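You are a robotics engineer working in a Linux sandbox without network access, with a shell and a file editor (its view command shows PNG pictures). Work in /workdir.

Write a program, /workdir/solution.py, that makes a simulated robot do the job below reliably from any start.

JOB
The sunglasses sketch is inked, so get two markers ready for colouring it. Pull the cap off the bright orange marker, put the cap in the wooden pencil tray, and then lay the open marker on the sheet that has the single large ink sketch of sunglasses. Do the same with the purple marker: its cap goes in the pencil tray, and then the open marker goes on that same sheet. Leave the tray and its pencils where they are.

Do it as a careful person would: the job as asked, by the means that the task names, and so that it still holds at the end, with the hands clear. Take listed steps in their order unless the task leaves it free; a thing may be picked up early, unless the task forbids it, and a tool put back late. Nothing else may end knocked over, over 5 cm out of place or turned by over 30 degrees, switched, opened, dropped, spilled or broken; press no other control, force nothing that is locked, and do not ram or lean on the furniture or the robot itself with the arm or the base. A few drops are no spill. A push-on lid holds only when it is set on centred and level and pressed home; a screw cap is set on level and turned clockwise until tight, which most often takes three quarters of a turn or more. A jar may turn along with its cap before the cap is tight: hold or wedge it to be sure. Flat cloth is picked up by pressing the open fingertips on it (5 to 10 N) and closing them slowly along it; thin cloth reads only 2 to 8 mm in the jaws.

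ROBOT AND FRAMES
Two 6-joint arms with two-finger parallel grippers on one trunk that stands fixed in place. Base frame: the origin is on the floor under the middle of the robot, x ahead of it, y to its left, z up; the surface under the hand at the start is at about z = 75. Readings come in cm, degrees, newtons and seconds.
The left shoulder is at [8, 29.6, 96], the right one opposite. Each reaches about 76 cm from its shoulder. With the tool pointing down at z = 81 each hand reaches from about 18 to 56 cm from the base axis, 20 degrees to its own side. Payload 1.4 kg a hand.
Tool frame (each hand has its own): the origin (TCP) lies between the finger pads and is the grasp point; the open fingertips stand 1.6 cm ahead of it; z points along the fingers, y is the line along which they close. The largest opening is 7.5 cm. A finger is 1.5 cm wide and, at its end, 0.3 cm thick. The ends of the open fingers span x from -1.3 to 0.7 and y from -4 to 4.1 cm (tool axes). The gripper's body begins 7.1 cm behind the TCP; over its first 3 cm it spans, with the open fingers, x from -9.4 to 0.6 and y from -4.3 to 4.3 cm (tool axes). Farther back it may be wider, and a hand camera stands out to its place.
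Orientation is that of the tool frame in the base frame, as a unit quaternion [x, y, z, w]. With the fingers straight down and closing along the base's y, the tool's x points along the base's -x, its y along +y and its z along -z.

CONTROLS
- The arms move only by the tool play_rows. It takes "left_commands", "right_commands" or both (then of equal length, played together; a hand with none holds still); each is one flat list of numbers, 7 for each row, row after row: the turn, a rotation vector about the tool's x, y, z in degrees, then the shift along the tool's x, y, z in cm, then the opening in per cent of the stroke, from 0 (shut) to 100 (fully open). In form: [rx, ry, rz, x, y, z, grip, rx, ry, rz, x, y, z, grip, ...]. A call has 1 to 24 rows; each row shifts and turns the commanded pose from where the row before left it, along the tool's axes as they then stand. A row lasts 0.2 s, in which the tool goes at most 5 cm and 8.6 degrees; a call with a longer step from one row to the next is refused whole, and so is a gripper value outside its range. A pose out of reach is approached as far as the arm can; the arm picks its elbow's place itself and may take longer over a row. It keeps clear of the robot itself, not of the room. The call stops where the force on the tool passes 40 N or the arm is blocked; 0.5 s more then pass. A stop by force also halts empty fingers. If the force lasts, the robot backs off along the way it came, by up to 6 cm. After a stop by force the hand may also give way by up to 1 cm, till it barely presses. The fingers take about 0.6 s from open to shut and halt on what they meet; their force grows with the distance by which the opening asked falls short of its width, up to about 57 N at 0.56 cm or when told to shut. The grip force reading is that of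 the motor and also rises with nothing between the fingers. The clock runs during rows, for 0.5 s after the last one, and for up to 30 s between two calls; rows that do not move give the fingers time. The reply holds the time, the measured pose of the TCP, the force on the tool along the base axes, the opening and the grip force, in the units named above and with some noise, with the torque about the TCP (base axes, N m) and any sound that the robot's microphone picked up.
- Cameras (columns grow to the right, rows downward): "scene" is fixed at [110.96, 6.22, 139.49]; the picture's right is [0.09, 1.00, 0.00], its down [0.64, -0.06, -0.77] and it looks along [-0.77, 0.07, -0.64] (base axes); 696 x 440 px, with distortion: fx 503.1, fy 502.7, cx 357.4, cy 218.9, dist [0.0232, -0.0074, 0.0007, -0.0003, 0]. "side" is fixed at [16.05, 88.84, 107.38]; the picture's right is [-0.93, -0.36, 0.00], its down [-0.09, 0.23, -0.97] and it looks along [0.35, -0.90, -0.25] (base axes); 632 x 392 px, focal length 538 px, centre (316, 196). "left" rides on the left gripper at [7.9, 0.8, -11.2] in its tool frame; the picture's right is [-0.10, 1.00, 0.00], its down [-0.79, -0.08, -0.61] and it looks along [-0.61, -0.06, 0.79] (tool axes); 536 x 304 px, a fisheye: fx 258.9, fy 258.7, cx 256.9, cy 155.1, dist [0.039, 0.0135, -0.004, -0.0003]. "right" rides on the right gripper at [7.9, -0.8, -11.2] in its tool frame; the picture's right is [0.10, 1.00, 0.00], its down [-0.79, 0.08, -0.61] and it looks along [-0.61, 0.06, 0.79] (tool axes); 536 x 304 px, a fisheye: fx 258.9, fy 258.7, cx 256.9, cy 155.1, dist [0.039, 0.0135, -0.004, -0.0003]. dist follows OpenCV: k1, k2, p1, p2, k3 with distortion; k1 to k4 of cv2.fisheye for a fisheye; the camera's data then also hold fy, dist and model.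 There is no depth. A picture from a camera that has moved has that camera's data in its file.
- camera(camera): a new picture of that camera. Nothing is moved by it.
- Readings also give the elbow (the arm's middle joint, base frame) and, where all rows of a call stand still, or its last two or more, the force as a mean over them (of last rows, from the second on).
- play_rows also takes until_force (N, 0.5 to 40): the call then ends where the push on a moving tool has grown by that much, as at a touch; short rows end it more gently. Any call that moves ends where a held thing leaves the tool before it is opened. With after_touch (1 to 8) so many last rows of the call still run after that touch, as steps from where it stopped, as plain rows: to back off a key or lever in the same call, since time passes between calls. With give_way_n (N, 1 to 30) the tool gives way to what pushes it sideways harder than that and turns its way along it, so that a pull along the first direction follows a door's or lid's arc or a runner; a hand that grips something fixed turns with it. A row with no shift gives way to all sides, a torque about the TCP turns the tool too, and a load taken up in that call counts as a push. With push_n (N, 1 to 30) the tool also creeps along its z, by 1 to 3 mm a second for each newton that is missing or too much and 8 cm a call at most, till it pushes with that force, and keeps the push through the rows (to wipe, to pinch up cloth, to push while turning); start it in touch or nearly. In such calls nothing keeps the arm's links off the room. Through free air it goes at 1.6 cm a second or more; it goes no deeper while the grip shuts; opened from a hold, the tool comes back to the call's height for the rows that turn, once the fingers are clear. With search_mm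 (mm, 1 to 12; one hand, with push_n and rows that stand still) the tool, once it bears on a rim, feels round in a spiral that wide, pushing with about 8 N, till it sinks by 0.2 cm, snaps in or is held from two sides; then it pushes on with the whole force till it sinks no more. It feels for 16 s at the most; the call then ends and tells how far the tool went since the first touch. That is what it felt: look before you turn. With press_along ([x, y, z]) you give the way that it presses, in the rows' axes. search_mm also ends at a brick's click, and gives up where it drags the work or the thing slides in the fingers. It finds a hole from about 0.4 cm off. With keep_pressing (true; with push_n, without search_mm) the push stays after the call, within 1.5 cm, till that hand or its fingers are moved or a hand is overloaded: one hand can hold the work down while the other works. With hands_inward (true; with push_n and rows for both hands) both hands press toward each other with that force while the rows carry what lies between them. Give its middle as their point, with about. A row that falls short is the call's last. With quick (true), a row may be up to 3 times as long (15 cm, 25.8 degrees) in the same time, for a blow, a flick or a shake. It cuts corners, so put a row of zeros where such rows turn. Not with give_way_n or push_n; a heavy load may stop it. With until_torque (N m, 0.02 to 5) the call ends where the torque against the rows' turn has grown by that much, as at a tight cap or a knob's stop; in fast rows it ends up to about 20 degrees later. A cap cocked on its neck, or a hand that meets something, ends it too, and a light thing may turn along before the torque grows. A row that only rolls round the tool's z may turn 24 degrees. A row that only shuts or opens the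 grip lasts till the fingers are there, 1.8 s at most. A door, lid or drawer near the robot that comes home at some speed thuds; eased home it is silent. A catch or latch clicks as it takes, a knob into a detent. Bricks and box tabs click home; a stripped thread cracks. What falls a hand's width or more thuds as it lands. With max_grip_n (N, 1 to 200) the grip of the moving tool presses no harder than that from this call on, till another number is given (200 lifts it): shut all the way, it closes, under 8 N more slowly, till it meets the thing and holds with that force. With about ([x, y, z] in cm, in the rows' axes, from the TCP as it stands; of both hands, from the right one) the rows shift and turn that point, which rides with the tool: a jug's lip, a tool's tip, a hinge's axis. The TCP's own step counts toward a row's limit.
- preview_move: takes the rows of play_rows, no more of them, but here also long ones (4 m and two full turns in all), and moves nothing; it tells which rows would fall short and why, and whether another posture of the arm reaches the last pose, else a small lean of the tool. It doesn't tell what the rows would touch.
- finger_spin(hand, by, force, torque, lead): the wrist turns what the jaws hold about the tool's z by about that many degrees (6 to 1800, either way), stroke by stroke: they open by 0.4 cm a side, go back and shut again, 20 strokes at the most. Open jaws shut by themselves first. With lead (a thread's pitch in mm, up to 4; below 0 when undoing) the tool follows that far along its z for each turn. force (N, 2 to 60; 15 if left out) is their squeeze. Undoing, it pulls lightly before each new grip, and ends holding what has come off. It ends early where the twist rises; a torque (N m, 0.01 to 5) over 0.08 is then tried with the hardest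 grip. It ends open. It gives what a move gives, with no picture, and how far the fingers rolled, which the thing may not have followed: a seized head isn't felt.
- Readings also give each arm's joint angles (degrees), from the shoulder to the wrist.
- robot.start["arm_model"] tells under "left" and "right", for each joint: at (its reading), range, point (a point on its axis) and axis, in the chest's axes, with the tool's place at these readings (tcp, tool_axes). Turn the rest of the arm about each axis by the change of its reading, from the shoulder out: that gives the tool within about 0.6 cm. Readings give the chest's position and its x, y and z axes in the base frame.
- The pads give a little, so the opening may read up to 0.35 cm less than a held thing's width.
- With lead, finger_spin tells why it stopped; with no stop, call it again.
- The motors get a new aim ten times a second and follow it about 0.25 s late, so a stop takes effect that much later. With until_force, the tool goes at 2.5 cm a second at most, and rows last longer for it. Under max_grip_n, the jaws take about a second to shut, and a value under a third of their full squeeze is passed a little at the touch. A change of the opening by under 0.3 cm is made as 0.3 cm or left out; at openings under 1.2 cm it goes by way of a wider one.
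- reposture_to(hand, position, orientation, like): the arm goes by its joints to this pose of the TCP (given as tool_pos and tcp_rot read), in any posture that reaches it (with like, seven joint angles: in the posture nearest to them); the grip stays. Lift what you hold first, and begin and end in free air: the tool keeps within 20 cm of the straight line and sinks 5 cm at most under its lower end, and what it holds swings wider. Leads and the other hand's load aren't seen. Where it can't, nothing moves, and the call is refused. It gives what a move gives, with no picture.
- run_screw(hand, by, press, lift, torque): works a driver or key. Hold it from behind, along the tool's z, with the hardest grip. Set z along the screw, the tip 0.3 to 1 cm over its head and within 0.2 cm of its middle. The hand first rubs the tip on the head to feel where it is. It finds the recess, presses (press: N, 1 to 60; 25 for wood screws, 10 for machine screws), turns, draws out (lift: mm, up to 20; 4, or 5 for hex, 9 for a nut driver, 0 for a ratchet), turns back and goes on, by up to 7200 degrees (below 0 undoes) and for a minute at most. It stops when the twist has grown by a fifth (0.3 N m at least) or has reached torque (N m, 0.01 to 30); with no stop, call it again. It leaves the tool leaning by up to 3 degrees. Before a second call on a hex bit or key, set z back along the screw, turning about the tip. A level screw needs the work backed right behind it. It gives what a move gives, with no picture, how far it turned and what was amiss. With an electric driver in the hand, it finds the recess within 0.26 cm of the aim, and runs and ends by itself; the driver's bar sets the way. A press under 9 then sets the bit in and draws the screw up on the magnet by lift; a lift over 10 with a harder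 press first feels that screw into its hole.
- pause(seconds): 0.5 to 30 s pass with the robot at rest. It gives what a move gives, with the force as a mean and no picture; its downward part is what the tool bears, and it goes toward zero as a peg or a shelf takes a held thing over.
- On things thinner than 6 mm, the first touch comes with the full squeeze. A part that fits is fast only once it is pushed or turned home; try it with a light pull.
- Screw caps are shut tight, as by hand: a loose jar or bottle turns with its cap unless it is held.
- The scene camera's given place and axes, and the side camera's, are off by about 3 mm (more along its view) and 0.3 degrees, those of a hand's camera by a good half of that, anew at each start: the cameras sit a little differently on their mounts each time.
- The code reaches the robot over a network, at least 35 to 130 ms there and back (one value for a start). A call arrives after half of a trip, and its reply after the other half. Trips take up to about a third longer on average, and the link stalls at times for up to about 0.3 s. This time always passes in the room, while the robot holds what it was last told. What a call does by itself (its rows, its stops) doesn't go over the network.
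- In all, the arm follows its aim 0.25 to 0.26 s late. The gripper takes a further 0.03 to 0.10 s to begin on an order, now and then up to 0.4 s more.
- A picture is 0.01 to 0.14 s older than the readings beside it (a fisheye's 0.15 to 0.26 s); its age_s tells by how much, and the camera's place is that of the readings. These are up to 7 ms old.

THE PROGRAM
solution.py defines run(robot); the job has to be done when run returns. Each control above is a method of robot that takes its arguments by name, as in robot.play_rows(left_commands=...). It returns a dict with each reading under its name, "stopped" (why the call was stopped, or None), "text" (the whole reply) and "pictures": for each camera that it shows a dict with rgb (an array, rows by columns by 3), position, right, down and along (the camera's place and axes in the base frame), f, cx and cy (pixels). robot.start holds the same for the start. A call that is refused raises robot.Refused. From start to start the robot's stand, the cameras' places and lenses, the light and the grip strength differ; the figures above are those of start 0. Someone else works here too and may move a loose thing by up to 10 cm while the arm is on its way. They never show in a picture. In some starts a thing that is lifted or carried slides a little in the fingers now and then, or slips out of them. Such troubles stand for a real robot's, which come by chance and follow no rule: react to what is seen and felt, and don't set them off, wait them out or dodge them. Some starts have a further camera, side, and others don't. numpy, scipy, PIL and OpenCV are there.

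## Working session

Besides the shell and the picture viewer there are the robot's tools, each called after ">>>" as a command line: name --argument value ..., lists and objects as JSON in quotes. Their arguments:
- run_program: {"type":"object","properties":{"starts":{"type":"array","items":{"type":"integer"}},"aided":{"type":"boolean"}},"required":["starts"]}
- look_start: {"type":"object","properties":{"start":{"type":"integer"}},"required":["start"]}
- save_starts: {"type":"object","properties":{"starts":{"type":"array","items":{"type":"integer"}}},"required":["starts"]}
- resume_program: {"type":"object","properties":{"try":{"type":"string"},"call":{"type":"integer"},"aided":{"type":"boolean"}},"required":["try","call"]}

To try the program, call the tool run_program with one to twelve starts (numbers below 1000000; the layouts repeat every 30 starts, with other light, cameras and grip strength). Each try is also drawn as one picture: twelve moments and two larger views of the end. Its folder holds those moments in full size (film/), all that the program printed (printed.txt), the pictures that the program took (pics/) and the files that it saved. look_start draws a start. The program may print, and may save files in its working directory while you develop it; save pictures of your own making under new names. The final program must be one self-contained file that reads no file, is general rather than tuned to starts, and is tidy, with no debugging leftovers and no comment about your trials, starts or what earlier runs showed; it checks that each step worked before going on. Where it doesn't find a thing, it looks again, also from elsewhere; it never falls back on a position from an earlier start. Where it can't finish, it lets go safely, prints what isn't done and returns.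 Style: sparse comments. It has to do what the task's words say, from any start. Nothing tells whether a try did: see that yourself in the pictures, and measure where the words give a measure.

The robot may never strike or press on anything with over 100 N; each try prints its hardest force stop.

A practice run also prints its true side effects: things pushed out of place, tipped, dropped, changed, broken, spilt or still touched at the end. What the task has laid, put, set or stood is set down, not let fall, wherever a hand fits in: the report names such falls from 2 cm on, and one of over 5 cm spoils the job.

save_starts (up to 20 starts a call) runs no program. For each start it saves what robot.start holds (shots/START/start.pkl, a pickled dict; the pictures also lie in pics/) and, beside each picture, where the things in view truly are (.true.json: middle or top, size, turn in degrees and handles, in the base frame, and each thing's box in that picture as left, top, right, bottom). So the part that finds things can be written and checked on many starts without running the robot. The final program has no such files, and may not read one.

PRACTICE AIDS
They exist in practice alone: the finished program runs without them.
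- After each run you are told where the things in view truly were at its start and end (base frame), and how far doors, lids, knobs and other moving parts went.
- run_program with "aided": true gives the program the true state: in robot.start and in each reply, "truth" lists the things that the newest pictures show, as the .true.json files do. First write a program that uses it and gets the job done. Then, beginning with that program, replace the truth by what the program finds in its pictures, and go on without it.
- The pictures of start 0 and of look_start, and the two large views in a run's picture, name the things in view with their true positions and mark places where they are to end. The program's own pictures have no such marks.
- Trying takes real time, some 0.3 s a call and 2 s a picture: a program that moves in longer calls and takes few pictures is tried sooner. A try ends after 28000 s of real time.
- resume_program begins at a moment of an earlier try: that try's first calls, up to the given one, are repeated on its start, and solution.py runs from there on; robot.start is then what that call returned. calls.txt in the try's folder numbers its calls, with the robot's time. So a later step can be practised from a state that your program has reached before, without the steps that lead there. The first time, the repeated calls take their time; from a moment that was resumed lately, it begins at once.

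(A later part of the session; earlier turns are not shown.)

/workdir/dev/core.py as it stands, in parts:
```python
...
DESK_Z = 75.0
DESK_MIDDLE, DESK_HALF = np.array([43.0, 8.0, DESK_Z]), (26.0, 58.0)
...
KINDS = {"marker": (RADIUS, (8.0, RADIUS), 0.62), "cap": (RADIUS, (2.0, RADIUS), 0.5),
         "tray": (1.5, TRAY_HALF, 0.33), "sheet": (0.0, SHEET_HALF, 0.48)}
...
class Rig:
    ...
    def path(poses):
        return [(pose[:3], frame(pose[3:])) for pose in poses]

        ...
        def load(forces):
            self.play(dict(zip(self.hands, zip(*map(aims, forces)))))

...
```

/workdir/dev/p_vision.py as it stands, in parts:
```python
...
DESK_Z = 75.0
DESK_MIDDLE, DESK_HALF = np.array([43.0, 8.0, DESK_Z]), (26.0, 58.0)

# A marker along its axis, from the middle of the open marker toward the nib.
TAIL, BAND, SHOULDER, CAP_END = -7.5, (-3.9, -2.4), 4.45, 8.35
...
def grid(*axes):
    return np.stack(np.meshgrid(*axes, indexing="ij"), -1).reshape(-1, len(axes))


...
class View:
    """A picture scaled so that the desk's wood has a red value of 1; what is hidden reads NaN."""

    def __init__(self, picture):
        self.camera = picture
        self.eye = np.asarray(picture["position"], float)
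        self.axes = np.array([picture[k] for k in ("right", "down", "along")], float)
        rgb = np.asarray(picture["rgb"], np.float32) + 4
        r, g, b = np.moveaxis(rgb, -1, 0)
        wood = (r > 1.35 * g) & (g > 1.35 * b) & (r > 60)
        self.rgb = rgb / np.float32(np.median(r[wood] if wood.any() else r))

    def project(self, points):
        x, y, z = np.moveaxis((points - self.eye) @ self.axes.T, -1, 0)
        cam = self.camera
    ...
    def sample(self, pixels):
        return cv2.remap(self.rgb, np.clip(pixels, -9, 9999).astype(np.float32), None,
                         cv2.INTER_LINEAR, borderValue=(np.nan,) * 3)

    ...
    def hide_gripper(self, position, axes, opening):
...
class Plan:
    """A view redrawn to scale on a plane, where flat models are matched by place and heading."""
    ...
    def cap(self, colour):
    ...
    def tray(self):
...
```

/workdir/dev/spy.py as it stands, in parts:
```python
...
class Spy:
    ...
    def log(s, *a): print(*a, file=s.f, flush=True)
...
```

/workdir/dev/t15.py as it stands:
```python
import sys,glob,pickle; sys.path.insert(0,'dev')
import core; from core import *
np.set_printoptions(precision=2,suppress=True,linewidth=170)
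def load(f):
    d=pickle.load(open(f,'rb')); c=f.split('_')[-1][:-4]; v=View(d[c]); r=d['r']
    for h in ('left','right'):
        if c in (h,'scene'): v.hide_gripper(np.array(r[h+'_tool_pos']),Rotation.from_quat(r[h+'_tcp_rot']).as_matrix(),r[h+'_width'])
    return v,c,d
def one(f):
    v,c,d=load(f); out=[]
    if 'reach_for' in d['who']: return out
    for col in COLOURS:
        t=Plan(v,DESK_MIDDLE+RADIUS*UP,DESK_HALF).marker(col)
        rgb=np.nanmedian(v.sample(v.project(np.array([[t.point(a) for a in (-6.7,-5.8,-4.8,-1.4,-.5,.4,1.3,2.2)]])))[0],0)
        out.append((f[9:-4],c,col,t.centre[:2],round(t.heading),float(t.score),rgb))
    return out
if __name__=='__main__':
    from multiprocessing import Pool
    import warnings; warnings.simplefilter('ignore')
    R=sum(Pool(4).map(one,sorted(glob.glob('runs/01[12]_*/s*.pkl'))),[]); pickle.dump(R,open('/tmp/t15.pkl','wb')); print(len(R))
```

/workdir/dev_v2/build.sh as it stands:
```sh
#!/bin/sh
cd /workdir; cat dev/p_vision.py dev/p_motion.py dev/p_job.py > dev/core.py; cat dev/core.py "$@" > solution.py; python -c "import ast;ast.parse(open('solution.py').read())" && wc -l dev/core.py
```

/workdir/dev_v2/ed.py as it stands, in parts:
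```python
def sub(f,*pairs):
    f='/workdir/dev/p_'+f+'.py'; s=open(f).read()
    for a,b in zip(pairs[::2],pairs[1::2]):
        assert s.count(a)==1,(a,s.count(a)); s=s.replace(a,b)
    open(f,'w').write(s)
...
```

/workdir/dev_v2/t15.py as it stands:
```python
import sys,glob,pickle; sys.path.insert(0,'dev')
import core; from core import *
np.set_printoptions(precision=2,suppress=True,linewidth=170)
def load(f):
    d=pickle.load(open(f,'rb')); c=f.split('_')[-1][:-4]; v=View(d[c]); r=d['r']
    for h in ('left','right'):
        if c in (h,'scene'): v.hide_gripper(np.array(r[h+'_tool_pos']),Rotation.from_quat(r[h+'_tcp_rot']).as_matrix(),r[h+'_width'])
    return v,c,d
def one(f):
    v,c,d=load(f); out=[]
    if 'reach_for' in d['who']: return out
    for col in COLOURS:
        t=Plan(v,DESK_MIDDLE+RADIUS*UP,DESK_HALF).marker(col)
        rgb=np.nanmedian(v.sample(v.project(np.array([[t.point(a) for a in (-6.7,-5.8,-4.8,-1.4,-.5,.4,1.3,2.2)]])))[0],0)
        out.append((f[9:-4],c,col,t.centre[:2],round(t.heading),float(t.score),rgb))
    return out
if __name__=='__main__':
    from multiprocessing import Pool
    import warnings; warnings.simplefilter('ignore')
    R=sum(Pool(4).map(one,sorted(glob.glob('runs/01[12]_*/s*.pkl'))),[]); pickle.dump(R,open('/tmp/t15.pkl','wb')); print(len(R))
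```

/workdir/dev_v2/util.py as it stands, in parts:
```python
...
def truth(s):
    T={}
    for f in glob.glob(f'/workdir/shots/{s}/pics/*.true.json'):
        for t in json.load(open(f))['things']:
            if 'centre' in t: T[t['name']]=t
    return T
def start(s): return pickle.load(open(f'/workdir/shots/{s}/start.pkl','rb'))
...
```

View /workdir/runs/022_start300/film.png

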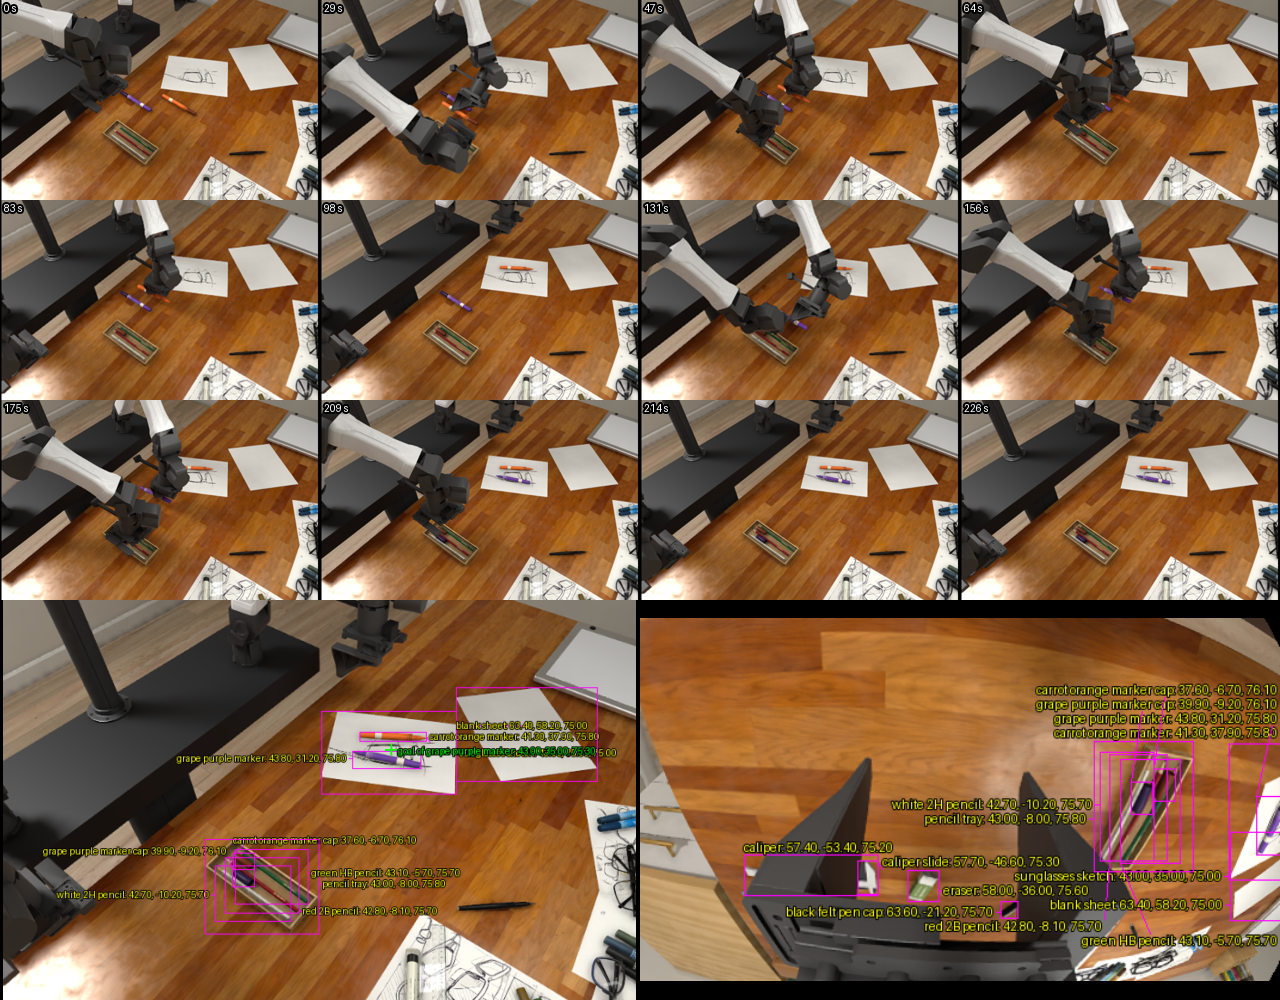

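```bash
cd /workdir && cat dev/ev.py dev/sheet.py; grep -n -E "CAM|SETBACK|^      (cap|tray)" runs/022_start300/trace.txt | grep -v "^.*marker" | cut -c1-150 | sed -n 1,140p
```

```text
# compact event view: ev.py RUN FROM TO
import sys,re; sys.path.insert(0,'dev')
import numpy as np
run,a,b=sys.argv[1],int(sys.argv[2]),int(sys.argv[3]); n=0; T={}; last=None; out=[]; scene=False
for l in open(f'/workdir/runs/{run}/trace.txt'):
    m=re.match(r'(\d+) ',l)
    if m: n=int(m[1])
    new={k:(eval(c),eval(y),eval(t)) for k,c,y,t in re.findall(r"\('(\w+)', (\[.*?\]), (\S+), (\S+?)\)",l)}
    if not a<=n<=b: T.update(new); continue
    l=re.sub(r" \('\w+', \[.*","",l.rstrip()); l=re.sub(r'>settle|>travel|>sightings|>look|>play|put_away>|uncap>| 0.0 score| 75.76| 76.5 | 75\.  |stopped in row.*','',l); l=re.sub(r'(\d\.\d)\d(?=[ ,\]])',r'\1',l); l=re.sub(' +',' ',l).replace(', ',',')
    if 'PREVIEW' in l:
        if 'short' in l and (not out or out[-1][0]!='P'): out.append(['P',f'{n} short',{}])
        continue
    if 'CAM' in l: scene='scene' in l; out.append(['C',f'{n} CAM '+l.split()[2],{}]); continue
    if l.startswith(' '):
        if not(scene and l.split()[0] in('tray','sheet')) and l not in out[-1][1] and float(l.split()[-1])>.3: out[-1][1]+=' |'+l
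        continue
    w=l.split()[2] if m else l
    if m: l=re.sub(r'^(\d+) \S+',r'\1',l)
    if out and out[-1][0]==w: out.pop()
    out.append([w,l,new])
for w,l,new in out:
    ch={k:v for k,v in new.items() if k not in T or np.abs(np.subtract(v[0],T[k][0])).max()>.35}; T.update(ch)
    print(l,*[f"{k}{v[0]}{v[1]:.0f}/{v[2]}".replace(' ','') for k,v in ch.items()])
import sys,pickle,cv2,numpy as np,glob
ims=[]
for a in sys.argv[1:]:
    if '_' in a: run=a; continue
    f=glob.glob(f'/workdir/runs/{run}/s{int(a):03d}_*.pkl')[0]; c=f.split('_')[-1][:-4]
    im=pickle.load(open(f,'rb'))[c]['rgb'][:,:,::-1].copy()
    im=cv2.resize(im,(600,340),interpolation=cv2.INTER_CUBIC); cv2.putText(im,run+' '+a,(5,15),0,.5,(0,255,255),1); ims.append(im)
if len(ims)%2: ims.append(ims[0]*0)
cv2.imwrite('/workdir/view/a.png',np.vstack([np.hstack(ims[i:i+2]) for i in range(0,len(ims),2)]))
1:1 CAM scene uncap>take>sightings>survey>look
2:      tray [42.75 -7.77 76.5 ] 0.0 0.0 score 0.96
9:5 CAM left uncap>take>home_in>look
13:8 CAM left uncap>take>home_in>look
28:22 CAM right uncap>reach_for_cap>sight_cap>look
29:      capped_end orange [39.52  0.44 81.23] -1.2 -0.02 score 0.55
32:24 CAM right uncap>reach_for_cap>sight_cap>look
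33:      capped_end orange [40.24  1.79 80.82] -0.1 -0.08 score 0.63
36:26 CAM right uncap>reach_for_cap>sight_cap>look
37:      capped_end orange [40.34  1.65 81.03] 1.3 -0.09 score 0.72
42:30 CAM right uncap>reach_for_cap>sight_cap>look
43:      capped_end orange [40.3   1.73 81.05] 2.0 -0.07 score 0.79
54:40 CAM scene put_away>deliver>find>sightings>survey>look
55:      tray [42.9  -7.77 76.5 ] 0.0 0.0 score 0.52
60:43 CAM scene put_away>deliver>survey>look
61:      tray [42.73 -7.77 76.5 ] 0.0 0.0 score 0.72
64:44 CAM right put_away>deliver>look
65:      tray [37.16 -7.15 76.5 ] 0.0 0.0 score 0.37
78:57 CAM scene put_away>inspect>find>sightings>survey>look
79:      tray [42.9  -7.84 76.5 ] 0.0 0.0 score 0.78
82:      cap orange [37.2  -7.14 75.76] 173.8 0.0 score 0.51
85:60 CAM right put_away>inspect>look
86:      tray [44.4  -7.46 76.5 ] 0.0 0.0 score 0.23
87:      cap orange [39.15 -6.54 75.76] 0.0 0.0 score 0.62
88:61 CAM scene put_away>inspect>look
89:      tray [42.75 -7.86 76.5 ] 0.0 0.0 score 0.77
90:      cap orange [39.37 -7.38 75.76] 141.2 0.0 score 0.41
91:62 CAM scene put_away>inspect>find>sightings>survey>look
92:      tray [42.73 -7.84 76.5 ] 0.0 0.0 score 0.77
95:      cap orange [39.3  -7.45 75.76] 146.9 0.0 score 0.39
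97:64 CAM right put_away>inspect>look
98:      tray [44.38 -7.46 76.5 ] -0.6 0.0 score 0.23
99:      cap orange [39.23 -6.54 75.76] 0.0 0.0 score 0.6
100:65 CAM scene put_away>inspect>look
101:      tray [42.85 -7.86 76.5 ] 0.0 0.0 score 0.77
102:      cap orange [39.37 -7.4  75.76] 138.1 0.0 score 0.39
103:66 CAM scene put_away>take>sightings>survey>look
104:      tray [42.84 -7.84 76.5 ] 0.0 0.0 score 0.77
107:      cap orange [39.51 -7.34 75.76] 142.5 0.0 score 0.36
109:68 CAM scene put_away>take>sightings>survey>look
110:      tray [42.71 -7.84 76.5 ] -0.6 0.0 score 0.9
113:      cap orange [37.25 -7.15 75.76] -1.9 0.0 score 0.63
116:71 CAM right put_away>take>home_in>look
117:      cap orange [38.95 -6.45 75.76] 0.0 0.0 score 0.67
118:      tray [55.06 -1.06 76.5 ] 63.1 0.0 score 0.21
121:74 CAM right put_away>take>home_in>look
122:      cap orange [38.4  -6.55 75.76] 1.9 0.0 score 0.55
123:      tray [43.4  -7.25 76.5 ] 0.0 0.0 score 0.45
124:SETBACK the orange cap turns out to lie in the tray already
125:75 CAM scene put_away>deliver>find>sightings>survey>look
126:      tray [42.8  -7.84 76.5 ] 0.0 0.0 score 0.53
129:      cap orange [46.9  -8.34 75.76] 168.1 0.0 score 0.36
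135:81 CAM scene put_away>deliver>survey>look
136:      tray [42.71 -7.84 76.5 ] 0.0 0.0 score 0.9
139:      cap orange [37.7  -6.95 75.76] -4.4 0.0 score 0.59
140:82 CAM left put_away>deliver>look
148:89 CAM scene put_away>inspect>find>sightings>survey>look
149:      tray [42.75 -7.84 76.5 ] 0.0 0.0 score 0.9
154:      cap orange [37.15 -7.1  75.76] -3.7 0.0 score 0.64
157:92 CAM left put_away>inspect>look
161:94 CAM scene withdraw>survey>look
162:      tray [42.75 -7.84 76.5 ] 0.0 0.0 score 0.89
167:      cap orange [37.2  -7.1  75.76] -1.9 0.0 score 0.64
168:95 CAM scene uncap>take>sightings>survey>look
169:      tray [42.75 -7.84 76.5 ] -0.6 0.0 score 0.9
174:      cap orange [37.65 -6.85 75.76] 0.0 0.0 score 0.59
177:98 CAM left uncap>take>home_in>look
180:100 CAM left uncap>take>home_in>look
196:115 CAM right uncap>reach_for_cap>sight_cap>look
197:      capped_end purple [44.98  1.07 81.73] -178.0 -0.04 score 0.82
200:117 CAM right uncap>reach_for_cap>sight_cap>look
201:      capped_end purple [44.97  1.52 81.63] -178.0 -0.03 score 0.8
204:119 CAM right uncap>reach_for_cap>sight_cap>look
205:      capped_end purple [44.92  1.74 81.56] -176.7 -0.02 score 0.84
209:122 CAM right uncap>reach_for_cap>sight_cap>look
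210:      capped_end purple [44.82  1.84 81.62] -175.8 -0.01 score 0.82
224:135 CAM scene put_away>deliver>find>sightings>survey>look
225:      tray [42.74 -7.84 76.5 ] 0.0 0.0 score 0.57
229:      cap orange [48.7  -8.3  75.76] 11.2 0.0 score 0.32
232:138 CAM scene put_away>deliver>survey>look
233:      tray [42.9  -7.84 76.5 ] -0.6 0.0 score 0.68
237:      cap orange [48.8  -7.95 75.76] 173.1 0.0 score 0.33
238:139 CAM right put_away>deliver>look
239:      tray [44.01 -7.27 76.5 ] -1.2 0.0 score 0.37
241:      cap orange [ 45.06 -12.15  75.76] 0.0 0.0 score 0.67
254:152 CAM scene put_away>inspect>find>sightings>survey>look
255:      tray [42.73 -7.84 76.5 ] 0.0 0.0 score 0.62
258:      cap purple [39.8  -9.05 75.76] -2.5 0.0 score 0.56
260:      cap orange [44.2  -7.9  75.76] -3.7 0.0 score 0.47
263:155 CAM right put_away>inspect>look
264:      tray [32.98 -7.21 76.5 ] -0.6 0.0 score 0.24
266:      cap orange [38.58 -5.74 75.76] 1.9 0.0 score 0.63
267:      cap purple [40.62 -8.54 75.76] 0.0 0.0 score 0.99
268:156 CAM scene put_away>inspect>look
269:      tray [42.88 -7.86 76.5 ] 0.0 0.0 score 0.73
271:      cap orange [49.61 -7.91 75.76] 175.6 0.0 score 0.39
272:      cap purple [40.08 -8.79 75.76] 0.0 0.0 score 0.6
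273:157 CAM scene put_away>inspect>find>sightings>survey>look
274:      tray [42.9  -7.84 76.5 ] 0.0 0.0 score 0.73
277:      cap purple [40.15 -8.74 75.76] 8.8 0.0 score 0.6
279:      cap orange [44.1  -7.9  75.76] -1.9 0.0 score 0.38
281:159 CAM right put_away>inspect>look
282:      tray [32.95 -7.27 76.5 ] -0.6 0.0 score 0.24
284:      cap orange [38.8  -5.74 75.76] 1.9 0.0 score 0.63
285:      cap purple [40.65 -8.54 75.76] 0.0 0.0 score 0.99
286:160 CAM scene put_away>inspect>look
287:      tray [42.86 -7.86 76.5 ] 0.0 0.0 score 0.74
289:      cap orange [48.65 -8.18 75.76] 11.9 0.0 score 0.31
290:      cap purple [40.08 -8.76 75.76] 9.4 0.0 score 0.6
291:161 CAM scene put_away>take>sightings>survey>look
292:      tray [42.85 -7.84 76.5 ] 0.0 0.0 score 0.73
295:      cap purple [40.1  -8.74 75.76] 8.8 0.0 score 0.61
297:      cap orange [43.8  -7.9  75.76] -1.9 0.0 score 0.38
300:164 CAM right put_away>take>home_in>look
301:      cap purple [40.7  -8.39 75.76] 0.6 0.0 score 0.98
302:      tray [33.05 -7.37 76.5 ] -0.6 0.0 score 0.26
305:167 CAM right put_away>take>home_in>look
306:      cap purple [40.65 -8.44 75.76] 0.6 0.0 score 0.96
307:      tray [43.65 -7.48 76.5 ] 0.0 0.0 score 0.41
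308:SETBACK the purple cap turns out to lie in the tray already
309:168 CAM scene put_away>deliver>find>sightings>survey>look
310:      tray [42.7  -7.96 76.5 ] 0.6 0.0 score 0.41
313:      cap purple [ 16.62 -43.08  75.76] 68.1 0.0 score 0.12
315:      cap orange [49.65 -7.95 75.76] 0.6 0.0 score 0.43
321:174 CAM scene put_away>deliver>survey>look
322:      tray [42.75 -7.84 76.5 ] 0.0 0.0 score 0.86
325:      cap purple [39.45 -8.8  75.76] 1.9 0.0 score 0.96
327:      cap orange [37.2  -6.3  75.76] 1.9 0.0 score 0.67
328:175 CAM left put_away>deliver>look
342:187 CAM scene put_away>inspect>find>sightings>survey>look
343:      tray [42.75 -7.84 76.5 ] 0.0 0.0 score 0.87
348:      cap purple [39.45 -8.8  75.76] 1.9 0.0 score 0.95
350:      cap orange [37.35 -6.3  75.76] 1.9 0.0 score 0.7
353:190 CAM left put_away>inspect>look
358:192 CAM scene withdraw>survey>look
359:      tray [42.74 -7.84 76.5 ] 0.0 0.0 score 0.87
364:      cap purple [39.65 -8.75 75.76] 1.9 0.0 score 0.97
366:      cap orange [37.45 -6.3  75.76] 1.9 0.0 score 0.72
367:193 CAM scene put_away>inspect>find>sightings>survey>look
368:      tray [42.71 -7.84 76.5 ] 0.0 0.0 score 0.86
```

```bash
cd /workdir && python dev/sheet.py 022_start300 44 60 139 155 && for r in runs/02[0-2]_*; do [ -f $r/trace.txt ] && echo $r $(grep -A3 "CAM right" $r/trace.txt | awk '/CAM/{c=($3=="right")} c&&/^      tray/{print $NF}'); done
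```

```text
runs/022_start300 0.37 0.23 0.23 0.21 0.45 0.37 0.24 0.24 0.26 0.41 0.23 0.23 0.34
runs/022_start301 0.42 0.75 0.42 0.62
runs/022_start302 0.43 0.77 0.43 0.68
runs/022_start303 0.44 0.87 0.42 0.82
runs/022_start304 0.47 0.9 0.43 0.43 0.81
runs/022_start305 0.43 0.75 0.42 0.71
```

View /workdir/view/a.png

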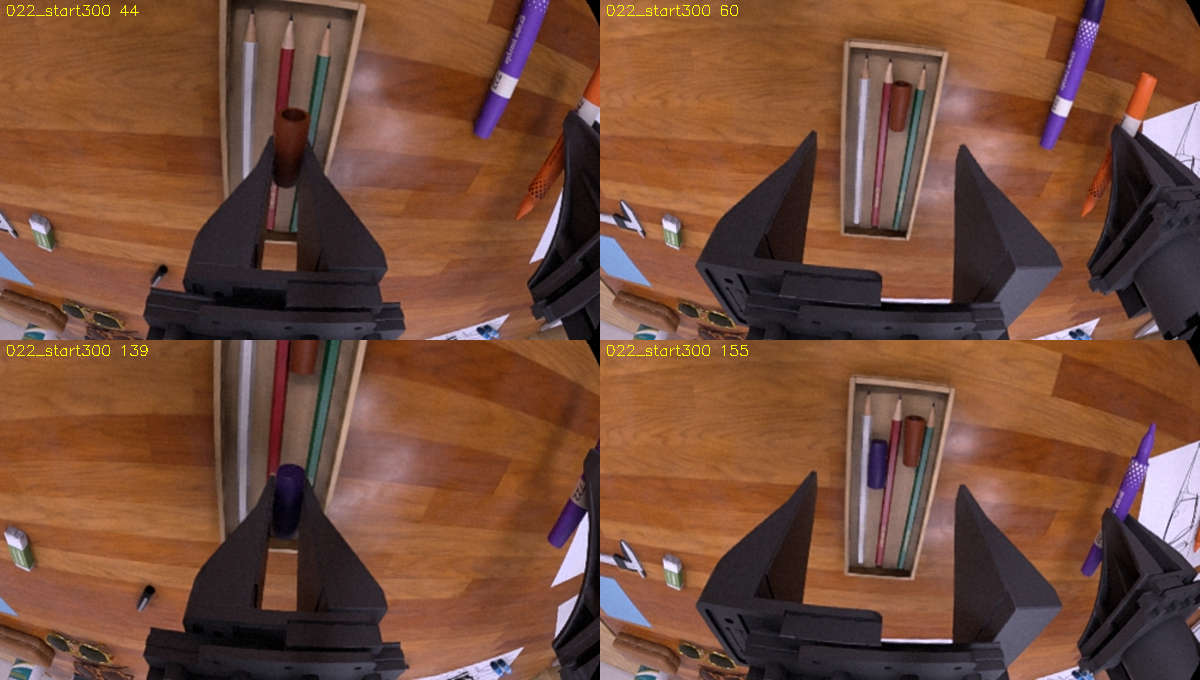

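```bash
cd /workdir && cat dev/util.py && cat > dev/t18.py <<'E'
import sys,os,glob,pickle; sys.path.insert(0,'dev')
from util import start,truth
from p_vision import *
np.set_printoptions(precision=2,suppress=True,linewidth=170)
S=sorted(int(s) for s in os.listdir('shots'))
for cam in ('scene','left','right'):
    R=[]
    for s in S:
        d=start(s);T=truth(s); v=View(d['pictures'][cam]); rgb=v.rgb
        raw=np.asarray(d['pictures'][cam]['rgb'],np.float32)+4; r,g,b=np.moveaxis(raw,-1,0)
        wood=(r>1.35*g)&(g>1.35*b)&(r>60)
        w=np.median(raw[wood],0)
        c=np.array(T['sunglasses sketch']['centre'])
        pts=c+grid(np.linspace(-7,7,15),np.linspace(-7,7,15),[0]); p=v.sample(v.project(pts)[None])[0]; p=p[np.isfinite(p).all(1)]; p=p[p[:,1]>.8]
        if len(p)<15: continue
        p=np.median(p,0)
        R.append([*np.log([w[0]/w[1],w[1]/w[2],p[0]/p[1],p[1]/p[2]]),w[0]])
    R=np.array(R); print(cam,len(R),'mean',R.mean(0),'sd',R.std(0),'min',R.min(0),'max',R.max(0)); print(np.corrcoef(R.T)[[0,1],[2,3]], 'resid sd',(R[:,:2]-R[:,2:4]).std(0))
for f in ['runs/022_start300/s060_right.pkl']+[sorted(glob.glob(f'runs/022_start{s}/s*_right.pkl'))[5] for s in range(301,306)]:
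    p=pickle.load(open(f,'rb'))['right']; raw=np.asarray(p['rgb'],np.float32)+4; r,g,b=np.moveaxis(raw,-1,0)
    wood=(r>1.35*g)&(g>1.35*b)&(r>60); w=np.median(raw[wood],0); gr=np.median(raw[285:300,200:350].reshape(-1,3),0)
    print(f,w,np.log([w[0]/w[1],w[1]/w[2]]),'gripper',gr)
p=pickle.load(open('runs/022_start300/s060_right.pkl','rb'))['right']; v=View(p); 
for b in (-2.9,-1.1,1.1,2.9):
    c=np.nanmedian(v.sample(v.project(np.array([44.,-7.3+b,76.5])+grid(np.linspace(-8,8,9),[0],[0]))[None])[0],0); print(b,c,np.log(c[0]/c[1]).round(2),(c[1]/c[2]).round(2))
E
python dev/t18.py
```

```text
import numpy as np, cv2, pickle, json, glob
def project(pic, P):
    P=np.asarray(P,float); d=P-np.asarray(pic['position'])
    x=d@np.asarray(pic['right']); y=d@np.asarray(pic['down']); z=d@np.asarray(pic['along'])
    k=pic.get('dist'); m=pic.get('model')
    if m=='fisheye':
        r=np.hypot(x,y)+1e-9; t=np.arctan2(r,z); t2=t*t
        s=t*(1+t2*(k[0]+t2*(k[1]+t2*(k[2]+t2*k[3]))))/r
        a,b=x*s,y*s
    else:
        z=np.maximum(z,1e-3); a,b=x/z,y/z
        if k is not None:
            r2=np.minimum(a*a+b*b,2); g=1+r2*(k[0]+r2*(k[1]+r2*k[4]))
            a,b=a*g+2*k[2]*a*b+k[3]*(r2+2*a*a), b*g+k[2]*(r2+2*b*b)+2*k[3]*a*b
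    return np.stack([pic['f']*a+pic['cx'],pic.get('fy',pic['f'])*b+pic['cy']],-1)
def truth(s):
    T={}
    for f in glob.glob(f'/workdir/shots/{s}/pics/*.true.json'):
        for t in json.load(open(f))['things']:
            if 'centre' in t: T[t['name']]=t
    return T
def start(s): return pickle.load(open(f'/workdir/shots/{s}/start.pkl','rb'))
def top(pic,z=75,x0=15,x1=75,y0=-40,y1=60,ppc=6):
    X,Y=np.meshgrid(np.arange(x0,x1,1/ppc),np.arange(y0,y1,1/ppc),indexing='ij')
    uv=project(pic,np.stack([X,Y,np.full_like(X,z)],-1)).astype(np.float32)
    return cv2.remap(pic['rgb'],uv[...,0],uv[...,1],cv2.INTER_LINEAR)
scene 100 mean [  0.53   0.81   0.02   0.04 145.23] sd [ 0.03  0.07  0.03  0.02 12.49] min [  0.45   0.65  -0.04  -0.01 105.  ] max [  0.63   0.99   0.1    0.11 171.  ]
[0.87 0.39] resid sd [0.02 0.07]
left 100 mean [  0.5    0.78   0.02   0.03 145.58] sd [ 0.03  0.05  0.02  0.02 12.44] min [  0.39   0.67  -0.07  -0.03 112.  ] max [  0.61   0.9    0.09   0.09 184.  ]
[0.8  0.24] resid sd [0.02 0.05]
right 100 mean [  0.5    0.74   0.02   0.03 157.01] sd [ 0.04  0.04  0.03  0.03 12.68] min [  0.39   0.63  -0.1   -0.03 123.  ] max [  0.73   0.93   0.19   0.19 190.  ]
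[0.95 0.85] resid sd [0.01 0.02]
runs/022_start300/s060_right.pkl [153.  92.  53.] [0.51 0.55] gripper [55. 52. 62.]
runs/022_start301/s064_right.pkl [170. 112.  59.] [0.42 0.64] gripper [47. 46. 47.]
runs/022_start302/s058_right.pkl [160. 100.  50.] [0.47 0.69] gripper [45.  43.  43.5]
runs/022_start303/s069_right.pkl [182. 112.  53.] [0.49 0.75] gripper [61. 59. 56.]
runs/022_start304/s055_right.pkl [156.  97.  48.] [0.48 0.7 ] gripper [37. 35. 33.]
runs/022_start305/s062_right.pkl [167. 104.  52.] [0.47 0.69] gripper [51. 48. 46.]
-2.9 [0.71 0.58 0.53] 0.2 1.09
-1.1 [0.9  0.72 0.65] 0.23 1.11
1.1 [0.93 0.74 0.68] 0.23 1.08
2.9 [0.76 0.61 0.52] 0.22 1.17
```

```bash
cd /workdir && cp dev/p_vision.py dev/old_vision.py && cat dev/ed.py && python - <<'E'
import sys; sys.path.insert(0,'dev')
from ed import *
sub('vision','''        wood = (r > 1.35 * g) & (g > 1.35 * b) & (r > 60)
        self.rgb = rgb / np.float32(np.median(r[wood] if wood.any() else r))
''','''        wood = (r > 1.35 * g) & (g > 1.35 * b) & (r > 60)
        tone = np.median(rgb[wood if wood.any() else ~wood], axis=0)
        usual = np.cumprod([1, *np.clip(tone[1:] / tone[:-1], *WOOD_TONES)])
        self.rgb = rgb * np.float32(usual / tone)
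''')
sub('vision','''    """A picture scaled so that the desk's wood has a red value of 1; what is hidden reads NaN."""''','''    """A picture balanced so that the desk's wood has its usual tone and a red value of 1; hidden parts read NaN."""''')
sub('vision','''(26.0, 58.0)
''','''(26.0, 58.0)
WOOD_TONES = ((0.575, 0.41), (0.63, 0.505))  # least and greatest green / red and blue / green
''')
E
cat > dev/t19.py <<'E'
import sys,os,glob,pickle; sys.path.insert(0,'dev')
import p_vision as N, old_vision as O
import numpy as np
from scipy.spatial.transform import Rotation
np.set_printoptions(precision=2,suppress=True,linewidth=170)
R={}
for f in sorted(glob.glob('runs/0[12]*/s*_right.pkl')):
    d=pickle.load(open(f,'rb')); who=d.get('who','')
    if not who.endswith(('inspect>look','deliver>look')): continue
    s=int(f.split('start')[1].split('/')[0]); r=d['r']; p=np.array(r['right_tool_pos'])
    row=[]
    for M in (O,N):
        v=M.View(d['right']); v.hide_gripper(p,Rotation.from_quat(r['right_tcp_rot']).as_matrix(),r['right_width'])
        row.append(M.Plan(v,np.array([43,p[1],76.5]),(26,26)).tray().score)
        for c in('orange','purple'): row.append(M.Plan(v,np.array([43,p[1],75.76]),(12,5)).cap(c).score if 'inspect' in who else 0)
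    R.setdefault(who.split('>')[-2],[]).append(row+[s])
for k,v in R.items():
    v=np.array(v); print(k,len(v))
    for i,n in enumerate(('tray','oc','pc')):
        m=(v[:,i]>.4)|(v[:,i+3]>.4)|(i==0)
        if m.any(): print(n,'old',np.percentile(v[m,i],[0,3,10,50]),'new',np.percentile(v[m,i+3],[0,3,10,50]),'worst change',np.sort(v[m,i+3]-v[m,i])[:3])
    print(v[np.argsort(v[:,0])[:8]])
E
python dev/t19.py; for c in scene left right; do python dev/t4.py $c | cut -c1-230; done
```

```text
def sub(f,*pairs):
    f='/workdir/dev/p_'+f+'.py'; s=open(f).read()
    for a,b in zip(pairs[::2],pairs[1::2]):
        assert s.count(a)==1,(a,s.count(a)); s=s.replace(a,b)
    open(f,'w').write(s)
def between(f,a,b,new):
    f='/workdir/dev/p_'+f+'.py'; s=open(f).read(); i=s.index(a); j=s.index(b,i) if b else len(s)
    open(f,'w').write(s[:i]+new+s[j:])
inspect 78
tray old [0.22 0.23 0.63 0.75] new [0.62 0.63 0.67 0.76] worst change [-0.03 -0.02 -0.  ]
oc old [0.41 0.63 0.72 0.81] new [0.41 0.67 0.76 0.82] worst change [-0.03 -0.02 -0.02]
pc old [0.97 0.97 0.98 0.98] new [0.97 0.97 0.98 0.98] worst change [-0. -0. -0.]
[[  0.22   0.62   0.12   0.79   0.67   0.12 300.  ]
 [  0.23   0.69   0.99   0.71   0.77   0.99 300.  ]
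 [  0.23   0.59   0.12   0.79   0.66   0.12 300.  ]
 [  0.24   0.65   0.98   0.71   0.77   0.98 300.  ]
 [  0.24   0.66   0.99   0.71   0.77   0.99 300.  ]
 [  0.62   0.8    0.99   0.62   0.8    0.99  21.  ]
 [  0.62   0.7    0.97   0.64   0.68   0.97  30.  ]
 [  0.62   0.88   0.97   0.68   0.88   0.97 301.  ]]
deliver 47
tray old [0.37 0.38 0.42 0.43] new [0.39 0.41 0.42 0.43] worst change [-0. -0. -0.]
[[  0.37   0.     0.     0.41   0.     0.   300.  ]
 [  0.37   0.     0.     0.43   0.     0.   300.  ]
 [  0.39   0.     0.     0.39   0.     0.    60.  ]
 [  0.41   0.     0.     0.41   0.     0.    32.  ]
 [  0.41   0.     0.     0.41   0.     0.   303.  ]
 [  0.42   0.     0.     0.42   0.     0.    24.  ]
 [  0.42   0.     0.     0.42   0.     0.    32.  ]
 [  0.42   0.     0.     0.42   0.     0.    15.  ]]
o 0.13s 99 mean [-0.68 -0.08 -0.45] sd [0.51 0.51 0.58] scores [0.76 0.79 0.8  0.81] 0.94 BAD [[-2.0, 0.3, 0.0, 0.96, 101.0]]
p 0.12s 100 mean [-0.51  0.02  0.17] sd [0.58 0.49 0.63] scores [0.92 0.93 0.93 0.94] 0.96 BAD []
t 0.35s 100 mean [-0.1   0.01  0.19] sd [0.46 0.45 0.49] scores [0.52 0.54 0.56 0.59] 0.85 BAD []
s 0.13s 100 mean [-0.1  -0.04  0.39] sd [0.54 0.46 0.48] scores [0.6  0.62 0.63 0.69] 0.92 BAD []
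oc 0.10s 99 mean [-0.18 -0.02 -0.26] sd [0.45 0.4  3.26] scores [0.5  0.65 0.66 0.66] 0.81 BAD [[11.8, -36.6, -33.12, 0.72, 17.0]]
pc 0.11s 93 mean [-0.53 -0.04  1.15] sd [0.61 0.45 4.  ] scores [0.55 0.56 0.59 0.62] 0.83 BAD [[12.8, 1.44, -3.75, 0.96, 114.0], [12.75, 1.15, 0.0, 0.92, 201.0], [12.0, 0.46, -4.38, 0.89, 16.0]]
o 0.15s 92 mean [-0.1  -0.06 -0.23] sd [1.57 1.37 2.35] scores [0.52 0.54 0.56 0.56] 0.91 BAD [[-6.17, -0.4, 177.5, 0.62, 217.0], [-17.32, 8.3, 130.75, 0.6, 220.0], [-2.05, -4.7, -179.38, 0.59, 1.0]]
p 0.14s 89 mean [ 0.   -0.08  0.61] sd [1.6  1.74 2.39] scores [0.67 0.78 0.84 0.86] 0.96 BAD [[-15.1, 23.37, -54.0, 0.3, 201.0], [-15.69, 23.8, -57.13, 0.3, 209.0], [-15.32, 24.12, -65.37, 0.3, 14.0]]
t 0.40s 80 mean [-0.71  0.42 -0.79] sd [2.04 2.07 3.11] scores [0.27 0.28 0.29 0.29] 0.58 BAD [[-0.94, 7.22, 5.88, 0.53, 203.0], [-0.78, 7.15, 6.5, 0.49, 23.0], [3.48, -8.11, -1.88, 0.47, 103.0]]
s 0.16s 100 mean [-0.31 -0.23  0.33] sd [1.28 1.38 3.01] scores [0.4  0.42 0.45 0.47] 0.75 BAD []
oc 0.12s 82 mean [-0.05 -0.26 -3.64] sd [1.89 1.46 5.17] scores [0.46 0.48 0.62 0.62] 0.76 BAD [[9.17, -24.98, -31.88, 0.78, 233.0], [-2.08, -1.81, -22.5, 0.73, 220.0], [-3.9, -22.75, -19.38, 0.7, 214.0]]
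pc 0.12s 68 mean [ 0.37  0.23 -0.75] sd [1.84 1.74 4.03] scores [0.34 0.39 0.41 0.42] 0.91 BAD [[16.2, -3.1, 5.62, 0.8, 211.0], [15.9, -3.3, 5.62, 0.79, 31.0], [12.05, 0.3, -1.88, 0.73, 119.0]]
o 0.13s 81 mean [ 1.06  0.44 -0.19] sd [1.39 1.36 2.81] scores [0.62 0.62 0.63 0.64] 0.85 BAD [[-0.65, 5.32, -139.25, 0.61, 35.0], [5.1, 7.3, -141.75, 0.59, 106.0], [-2.1, 1.7, -174.0, 0.59, 235.0]]
p 0.12s 95 mean [ 1.03  0.22 -1.31] sd [0.97 1.12 2.98] scores [0.74 0.76 0.82 0.83] 0.97 BAD [[0.25, 0.55, 174.0, 0.78, 26.0], [0.35, 0.7, 173.38, 0.77, 233.0], [0.45, 0.42, 174.0, 0.74, 36.0]]
t 0.38s 100 mean [ 0.44 -0.04 -1.5 ] sd [0.98 0.85 2.25] scores [0.58 0.58 0.6  0.61] 0.81 BAD []
s 0.15s 89 mean [ 1.02 -0.24 -0.64] sd [1.97 1.97 2.39] scores [0.33 0.63 0.63 0.65] 0.8 BAD [[6.12, 3.65, -2.38, 0.7, 219.0], [9.22, 4.0, -4.88, 0.69, 115.0], [9.4, 4.17, -4.25, 0.68, 205.0]]
oc 0.17s 32 mean [0.95 0.14 5.06] sd [1.59 1.18 6.68] scores [0.35 0.39 0.41 0.41] 0.6 BAD [[4.84, 47.46, 37.5, 0.55, 1.0], [-8.4, -28.85, 5.62, 0.53, 6.0], [-12.6, -23.75, 0.62, 0.48, 212.0]]
pc 0.11s 86 mean [ 0.84  0.53 -0.15] sd [0.83 1.25 4.15] scores [0.34 0.34 0.42 0.42] 0.97 BAD [[13.3, 0.04, 8.12, 0.45, 204.0], [11.9, -0.59, 17.5, 0.43, 202.0], [11.9, -1.74, 7.5, 0.37, 217.0]]
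```

```bash
cd /workdir && dev/build.sh dev/spy.py && cat dev/t17.py && cat > dev/t20.py <<'E'
import sys,os,glob,pickle; sys.path.insert(0,'dev')
from core import *
np.set_printoptions(precision=2,suppress=True,linewidth=170)
rng=np.random.default_rng(0)
def spoil(p):
    p=dict(p); a=p['rgb']/255.
    gains=np.exp(rng.normal(0,.07,3)); br=np.exp(rng.normal(0,.18)); ga=np.exp(rng.normal(0,.08)); bl=rng.uniform(.1,1.1)
    a=(a*gains*br)**ga; a=cv2.GaussianBlur(a,(0,0),bl)+rng.normal(0,rng.uniform(0,.025),a.shape)
    p['rgb']=(a*255).clip(0,255).astype(np.uint8); return p,np.r_[gains,br,ga,bl]
R={}
def view(p,r,cam):
    v=View(p)
    for h in ('left','right'):
        if cam in (h,'scene'): v.hide_gripper(np.array(r[h+'_tool_pos']),Rotation.from_quat(r[h+'_tcp_rot']).as_matrix(),r[h+'_width'])
    return v
for f in sorted(glob.glob('runs/022*/s*_*.pkl')):
    d=pickle.load(open(f,'rb')); who=d['who']; cam=f.split('_')[-1][:-4]; r=d['r']
    n=int(os.path.basename(f)[1:4])
    if cam=='scene': names=['tray','sheet','orange marker','purple marker'] if n==1 else ['sheet','orange marker','purple marker'] if 'withdraw' in who else []
    elif cam=='left': names=[('orange' if n<50 else 'purple')+' marker'] if 'home_in' in who else ['sheet']+(['orange marker']+(['purple marker'] if n>120 else []) if 'inspect' in who else [])
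    else: names=['tray','orange cap']+(['purple cap'] if n>120 else []) if 'inspect' in who else ['tray'] if 'deliver' in who else []
    for name in names:
        *c,kind=name.split(); z=DESK_Z+KINDS[kind][0]
        o,h=(np.r_[DESK_MIDDLE[:2],z],DESK_HALF) if cam=='scene' else (np.r_[42,r[cam+'_tool_pos'][1],z],(20,20))
        t0=getattr(Plan(view(d[cam],r,cam),o,h),kind)(*c)
        for k in range(6):
            p,par=spoil(d[cam]); t=getattr(Plan(view(p,r,cam),o,h),kind)(*c)
            R.setdefault((cam,who.split('>')[-2],name),[]).append([t0.score,t.score,np.linalg.norm(t.centre-t0.centre),*par])
for k,v in sorted(R.items()):
    v=np.array(v); th=KINDS[k[2].split()[-1]][2]
    print(k,len(v),'base',v[:,0].min().round(2),'spoilt',np.percentile(v[:,1],[0,5,50]),'below',(v[:,1]<th).sum(),'off',(v[:,2]>2).sum(),'worst',v[np.argmin(v[:,1]),3:])
E
python dev/t20.py; python dev/t17.py 2>&1 | tail -n 8 | cut -c1-250
```

```text
911 dev/core.py
import sys,re,types; sys.path.insert(0,'dev')
from t15 import *
import warnings; warnings.simplefilter('ignore')
toward=frame((0,LEAN,0))[:,2]
def cases():
    for run in sorted(glob.glob('runs/01[1-9]_*')):
        cur=None; C=[]
        for l in open(run+'/trace.txt'):
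            if 'CAM' in l: cur=[int(l.split()[0]),None,None,0] if 'reach_for' in l else None; C.append(cur)
            elif cur and 'capped_end' in l: cur[1]=l.split()[1]
            elif cur and 'fit_rod' in l:
                v=[float(x) for x in re.findall(r'-?\d+\.?\d*(?:e[-+]\d+)?',l)]; h=np.radians(v[3])
                if v[5]>cur[3] and abs(v[1])<3.5 and v[2]<83.5: cur[2:]=Thing(np.array(v[:3]),unit(np.array([np.cos(h),np.sin(h),v[4]]))),v[5]
        for c in filter(None,C):
            if c[3]>.7: yield f'{run}/s{c[0]:03d}_right.pkl',c[1],c[2]
def one(a):
    f,col,ref=a; v,_,d=load(f); rng=np.random.default_rng(len(f)+int(f[-13:-10])); job=types.SimpleNamespace(rig=types.SimpleNamespace(look=lambda c:v)); out=[]
    gap=(ref.point(CAP_MIDDLE)-d['r']['right_tool_pos'])@toward
    for k in range(3):
        off=rng.uniform(-1,1,3)*(2,3,3) if k<2 else np.array([rng.uniform(-6,6),*(rng.choice([-1,1,1,1])*np.array([6.5,7.7]))])
        S=[]; ce=Plan.capped_end
        Plan.capped_end=lambda s,c:(t:=ce(s,c),S.append(t.score))[0]
        t=Job.sight_cap(job,col,Thing(ref.centre+off,np.array([np.sign(ref.axis[0]),0,0.])),toward); Plan.capped_end=ce
        out.append((f,col,k,gap,np.linalg.norm(t.point(CAP_MIDDLE)-ref.point(CAP_MIDDLE)) if t else np.nan,t.score if t else 0,max(S)))
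    return out
if __name__=='__main__':
    from multiprocessing import Pool
    R=sum(Pool(2).map(one,list(cases())),[])
    for col in COLOURS:
      for lo,hi in ((-2,3),(3,6),(6,20)):
        A=np.array([r[3:] for r in R if r[2]<2 and r[1]==col and lo<r[3]<=hi]); print(col,lo,len(A),'none',np.isnan(A[:,1]).sum(),'err',np.nanpercentile(A[:,1],[50,95,100]),'fit',np.percentile(A[:,2],[0,5,50]),'rough',np.percentile(A[:,3],[0,5,50]))
      N=[r for r in R if r[2]==2 and r[1]==col and not r[4]<2]; print(' neg',len(N),sum(r[5]>0 for r in N),np.sort([r[6] for r in N])[-5:])
    for r in [r for r in R if r[2]<2 and not r[4]<1.5][:8]: print(r[0][5:],r[1],np.array(r[3:]))
('left', 'deliver', 'sheet') 72 base 0.5 spoilt [0.44 0.5  0.58] below 2 off 14 worst [1.01 1.01 0.87 1.03 0.81 1.02]
('left', 'home_in', 'orange marker') 72 base 0.93 spoilt [0.51 0.66 0.97] below 3 off 5 worst [0.93 0.97 1.1  1.35 0.95 0.21]
('left', 'home_in', 'purple marker') 72 base 0.9 spoilt [0.84 0.89 0.94] below 0 off 0 worst [1.13 0.94 0.97 1.43 0.84 0.84]
('left', 'inspect', 'orange marker') 72 base 0.93 spoilt [0.91 0.93 0.99] below 0 off 0 worst [1.12 0.95 0.95 1.49 0.98 0.41]
('left', 'inspect', 'purple marker') 36 base 0.97 spoilt [0.95 0.95 0.97] below 0 off 0 worst [1.01 0.91 0.85 0.99 0.94 0.21]
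('left', 'inspect', 'sheet') 72 base 0.62 spoilt [0.47 0.63 0.67] below 1 off 1 worst [1.14 0.87 1.02 1.65 0.89 0.49]
('left', 'sightings', 'sheet') 12 base 0.33 spoilt [0.21 0.24 0.42] below 6 off 4 worst [0.95 0.95 0.98 0.91 0.99 0.96]
('right', 'deliver', 'tray') 72 base 0.41 spoilt [0.31 0.41 0.43] below 1 off 7 worst [0.98 0.92 1.1  1.03 1.27 0.26]
('right', 'inspect', 'orange cap') 90 base 0.65 spoilt [0.6  0.64 0.75] below 0 off 2 worst [0.96 0.85 1.   1.01 1.06 0.91]
('right', 'inspect', 'purple cap') 48 base 0.97 spoilt [0.96 0.97 0.98] below 0 off 0 worst [1.05 1.07 1.01 1.06 0.97 0.13]
('right', 'inspect', 'tray') 90 base 0.68 spoilt [0.46 0.5  0.73] below 0 off 0 worst [0.93 0.93 1.12 0.9  0.99 0.89]
('right', 'sightings', 'tray') 6 base 0.43 spoilt [0.36 0.37 0.38] below 0 off 0 worst [1.08 0.96 1.06 1.17 1.16 0.39]
('scene', 'survey', 'orange marker') 114 base 0.89 spoilt [0.4  0.63 0.97] below 5 off 5 worst [1.13 0.91 0.94 1.19 1.02 0.16]
('scene', 'survey', 'purple marker') 114 base 0.92 spoilt [0.87 0.92 0.96] below 0 off 0 worst [1.03 1.07 1.05 0.63 0.93 0.75]
('scene', 'survey', 'sheet') 114 base 0.6 spoilt [0.6  0.62 0.91] below 0 off 0 worst [0.93 1.13 1.07 0.89 1.   0.47]
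('scene', 'survey', 'tray') 36 base 0.78 spoilt [0.22 0.55 0.84] below 1 off 0 worst [1.08 0.89 1.11 0.68 0.99 0.24]
Traceback (most recent call last):
  File "/workdir/dev/t17.py", line 28, in <module>
    R=sum(Pool(2).map(one,list(cases())),[])
                          ~~~~^^^^^^^^^
  File "/workdir/dev/t17.py", line 8, in cases
    for l in open(run+'/trace.txt'):
             ~~~~^^^^^^^^^^^^^^^^^^
FileNotFoundError: [Errno 2] No such file or directory: 'runs/019_start34/trace.txt'
```

```bash
cd /workdir && sed -i "s#glob.glob('runs/01\[1-9\]_\*')#[g[:-10] for g in glob.glob('runs/0[12][1-9]_*/trace.txt')]#" dev/t17.py && python dev/t17.py 2>&1 | tail -n 16 | cut -c1-250; grep -l "sightings>look" runs/022*/trace.txt; grep -h "CAM \(left\|right\).*sightings>look" runs/022*/trace.txt
```

```text
orange -2 168 none 0 err [0.04 0.81 1.2 ] fit [0.82 0.86 0.96] rough [0.4  0.56 0.73]
orange 3 64 none 0 err [0.11 0.43 0.78] fit [0.8  0.81 0.88] rough [0.36 0.41 0.63]
orange 6 76 none 0 err [0.2  0.8  3.77] fit [0.81 0.83 0.9 ] rough [0.37 0.47 0.56]
 neg 154 0 [0.26 0.26 0.26 0.27 0.31]
purple -2 146 none 0 err [0.06 0.25 0.41] fit [0.98 1.   1.  ] rough [0.45 0.63 0.75]
purple 3 76 none 0 err [0.06 0.13 0.17] fit [0.98 1.   1.  ] rough [0.67 0.69 0.77]
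purple 6 54 none 0 err [0.09 0.22 0.37] fit [1. 1. 1.] rough [0.34 0.74 0.82]
 neg 138 0 [0.12 0.12 0.12 0.12 0.12]
013_start13/s025_right.pkl orange [12.75  3.77  0.81  0.56]
runs/022_start304/trace.txt
122 CAM left put_away>deliver>find>sightings>look
126 CAM left put_away>deliver>find>sightings>look
129 CAM right put_away>deliver>find>sightings>look
```

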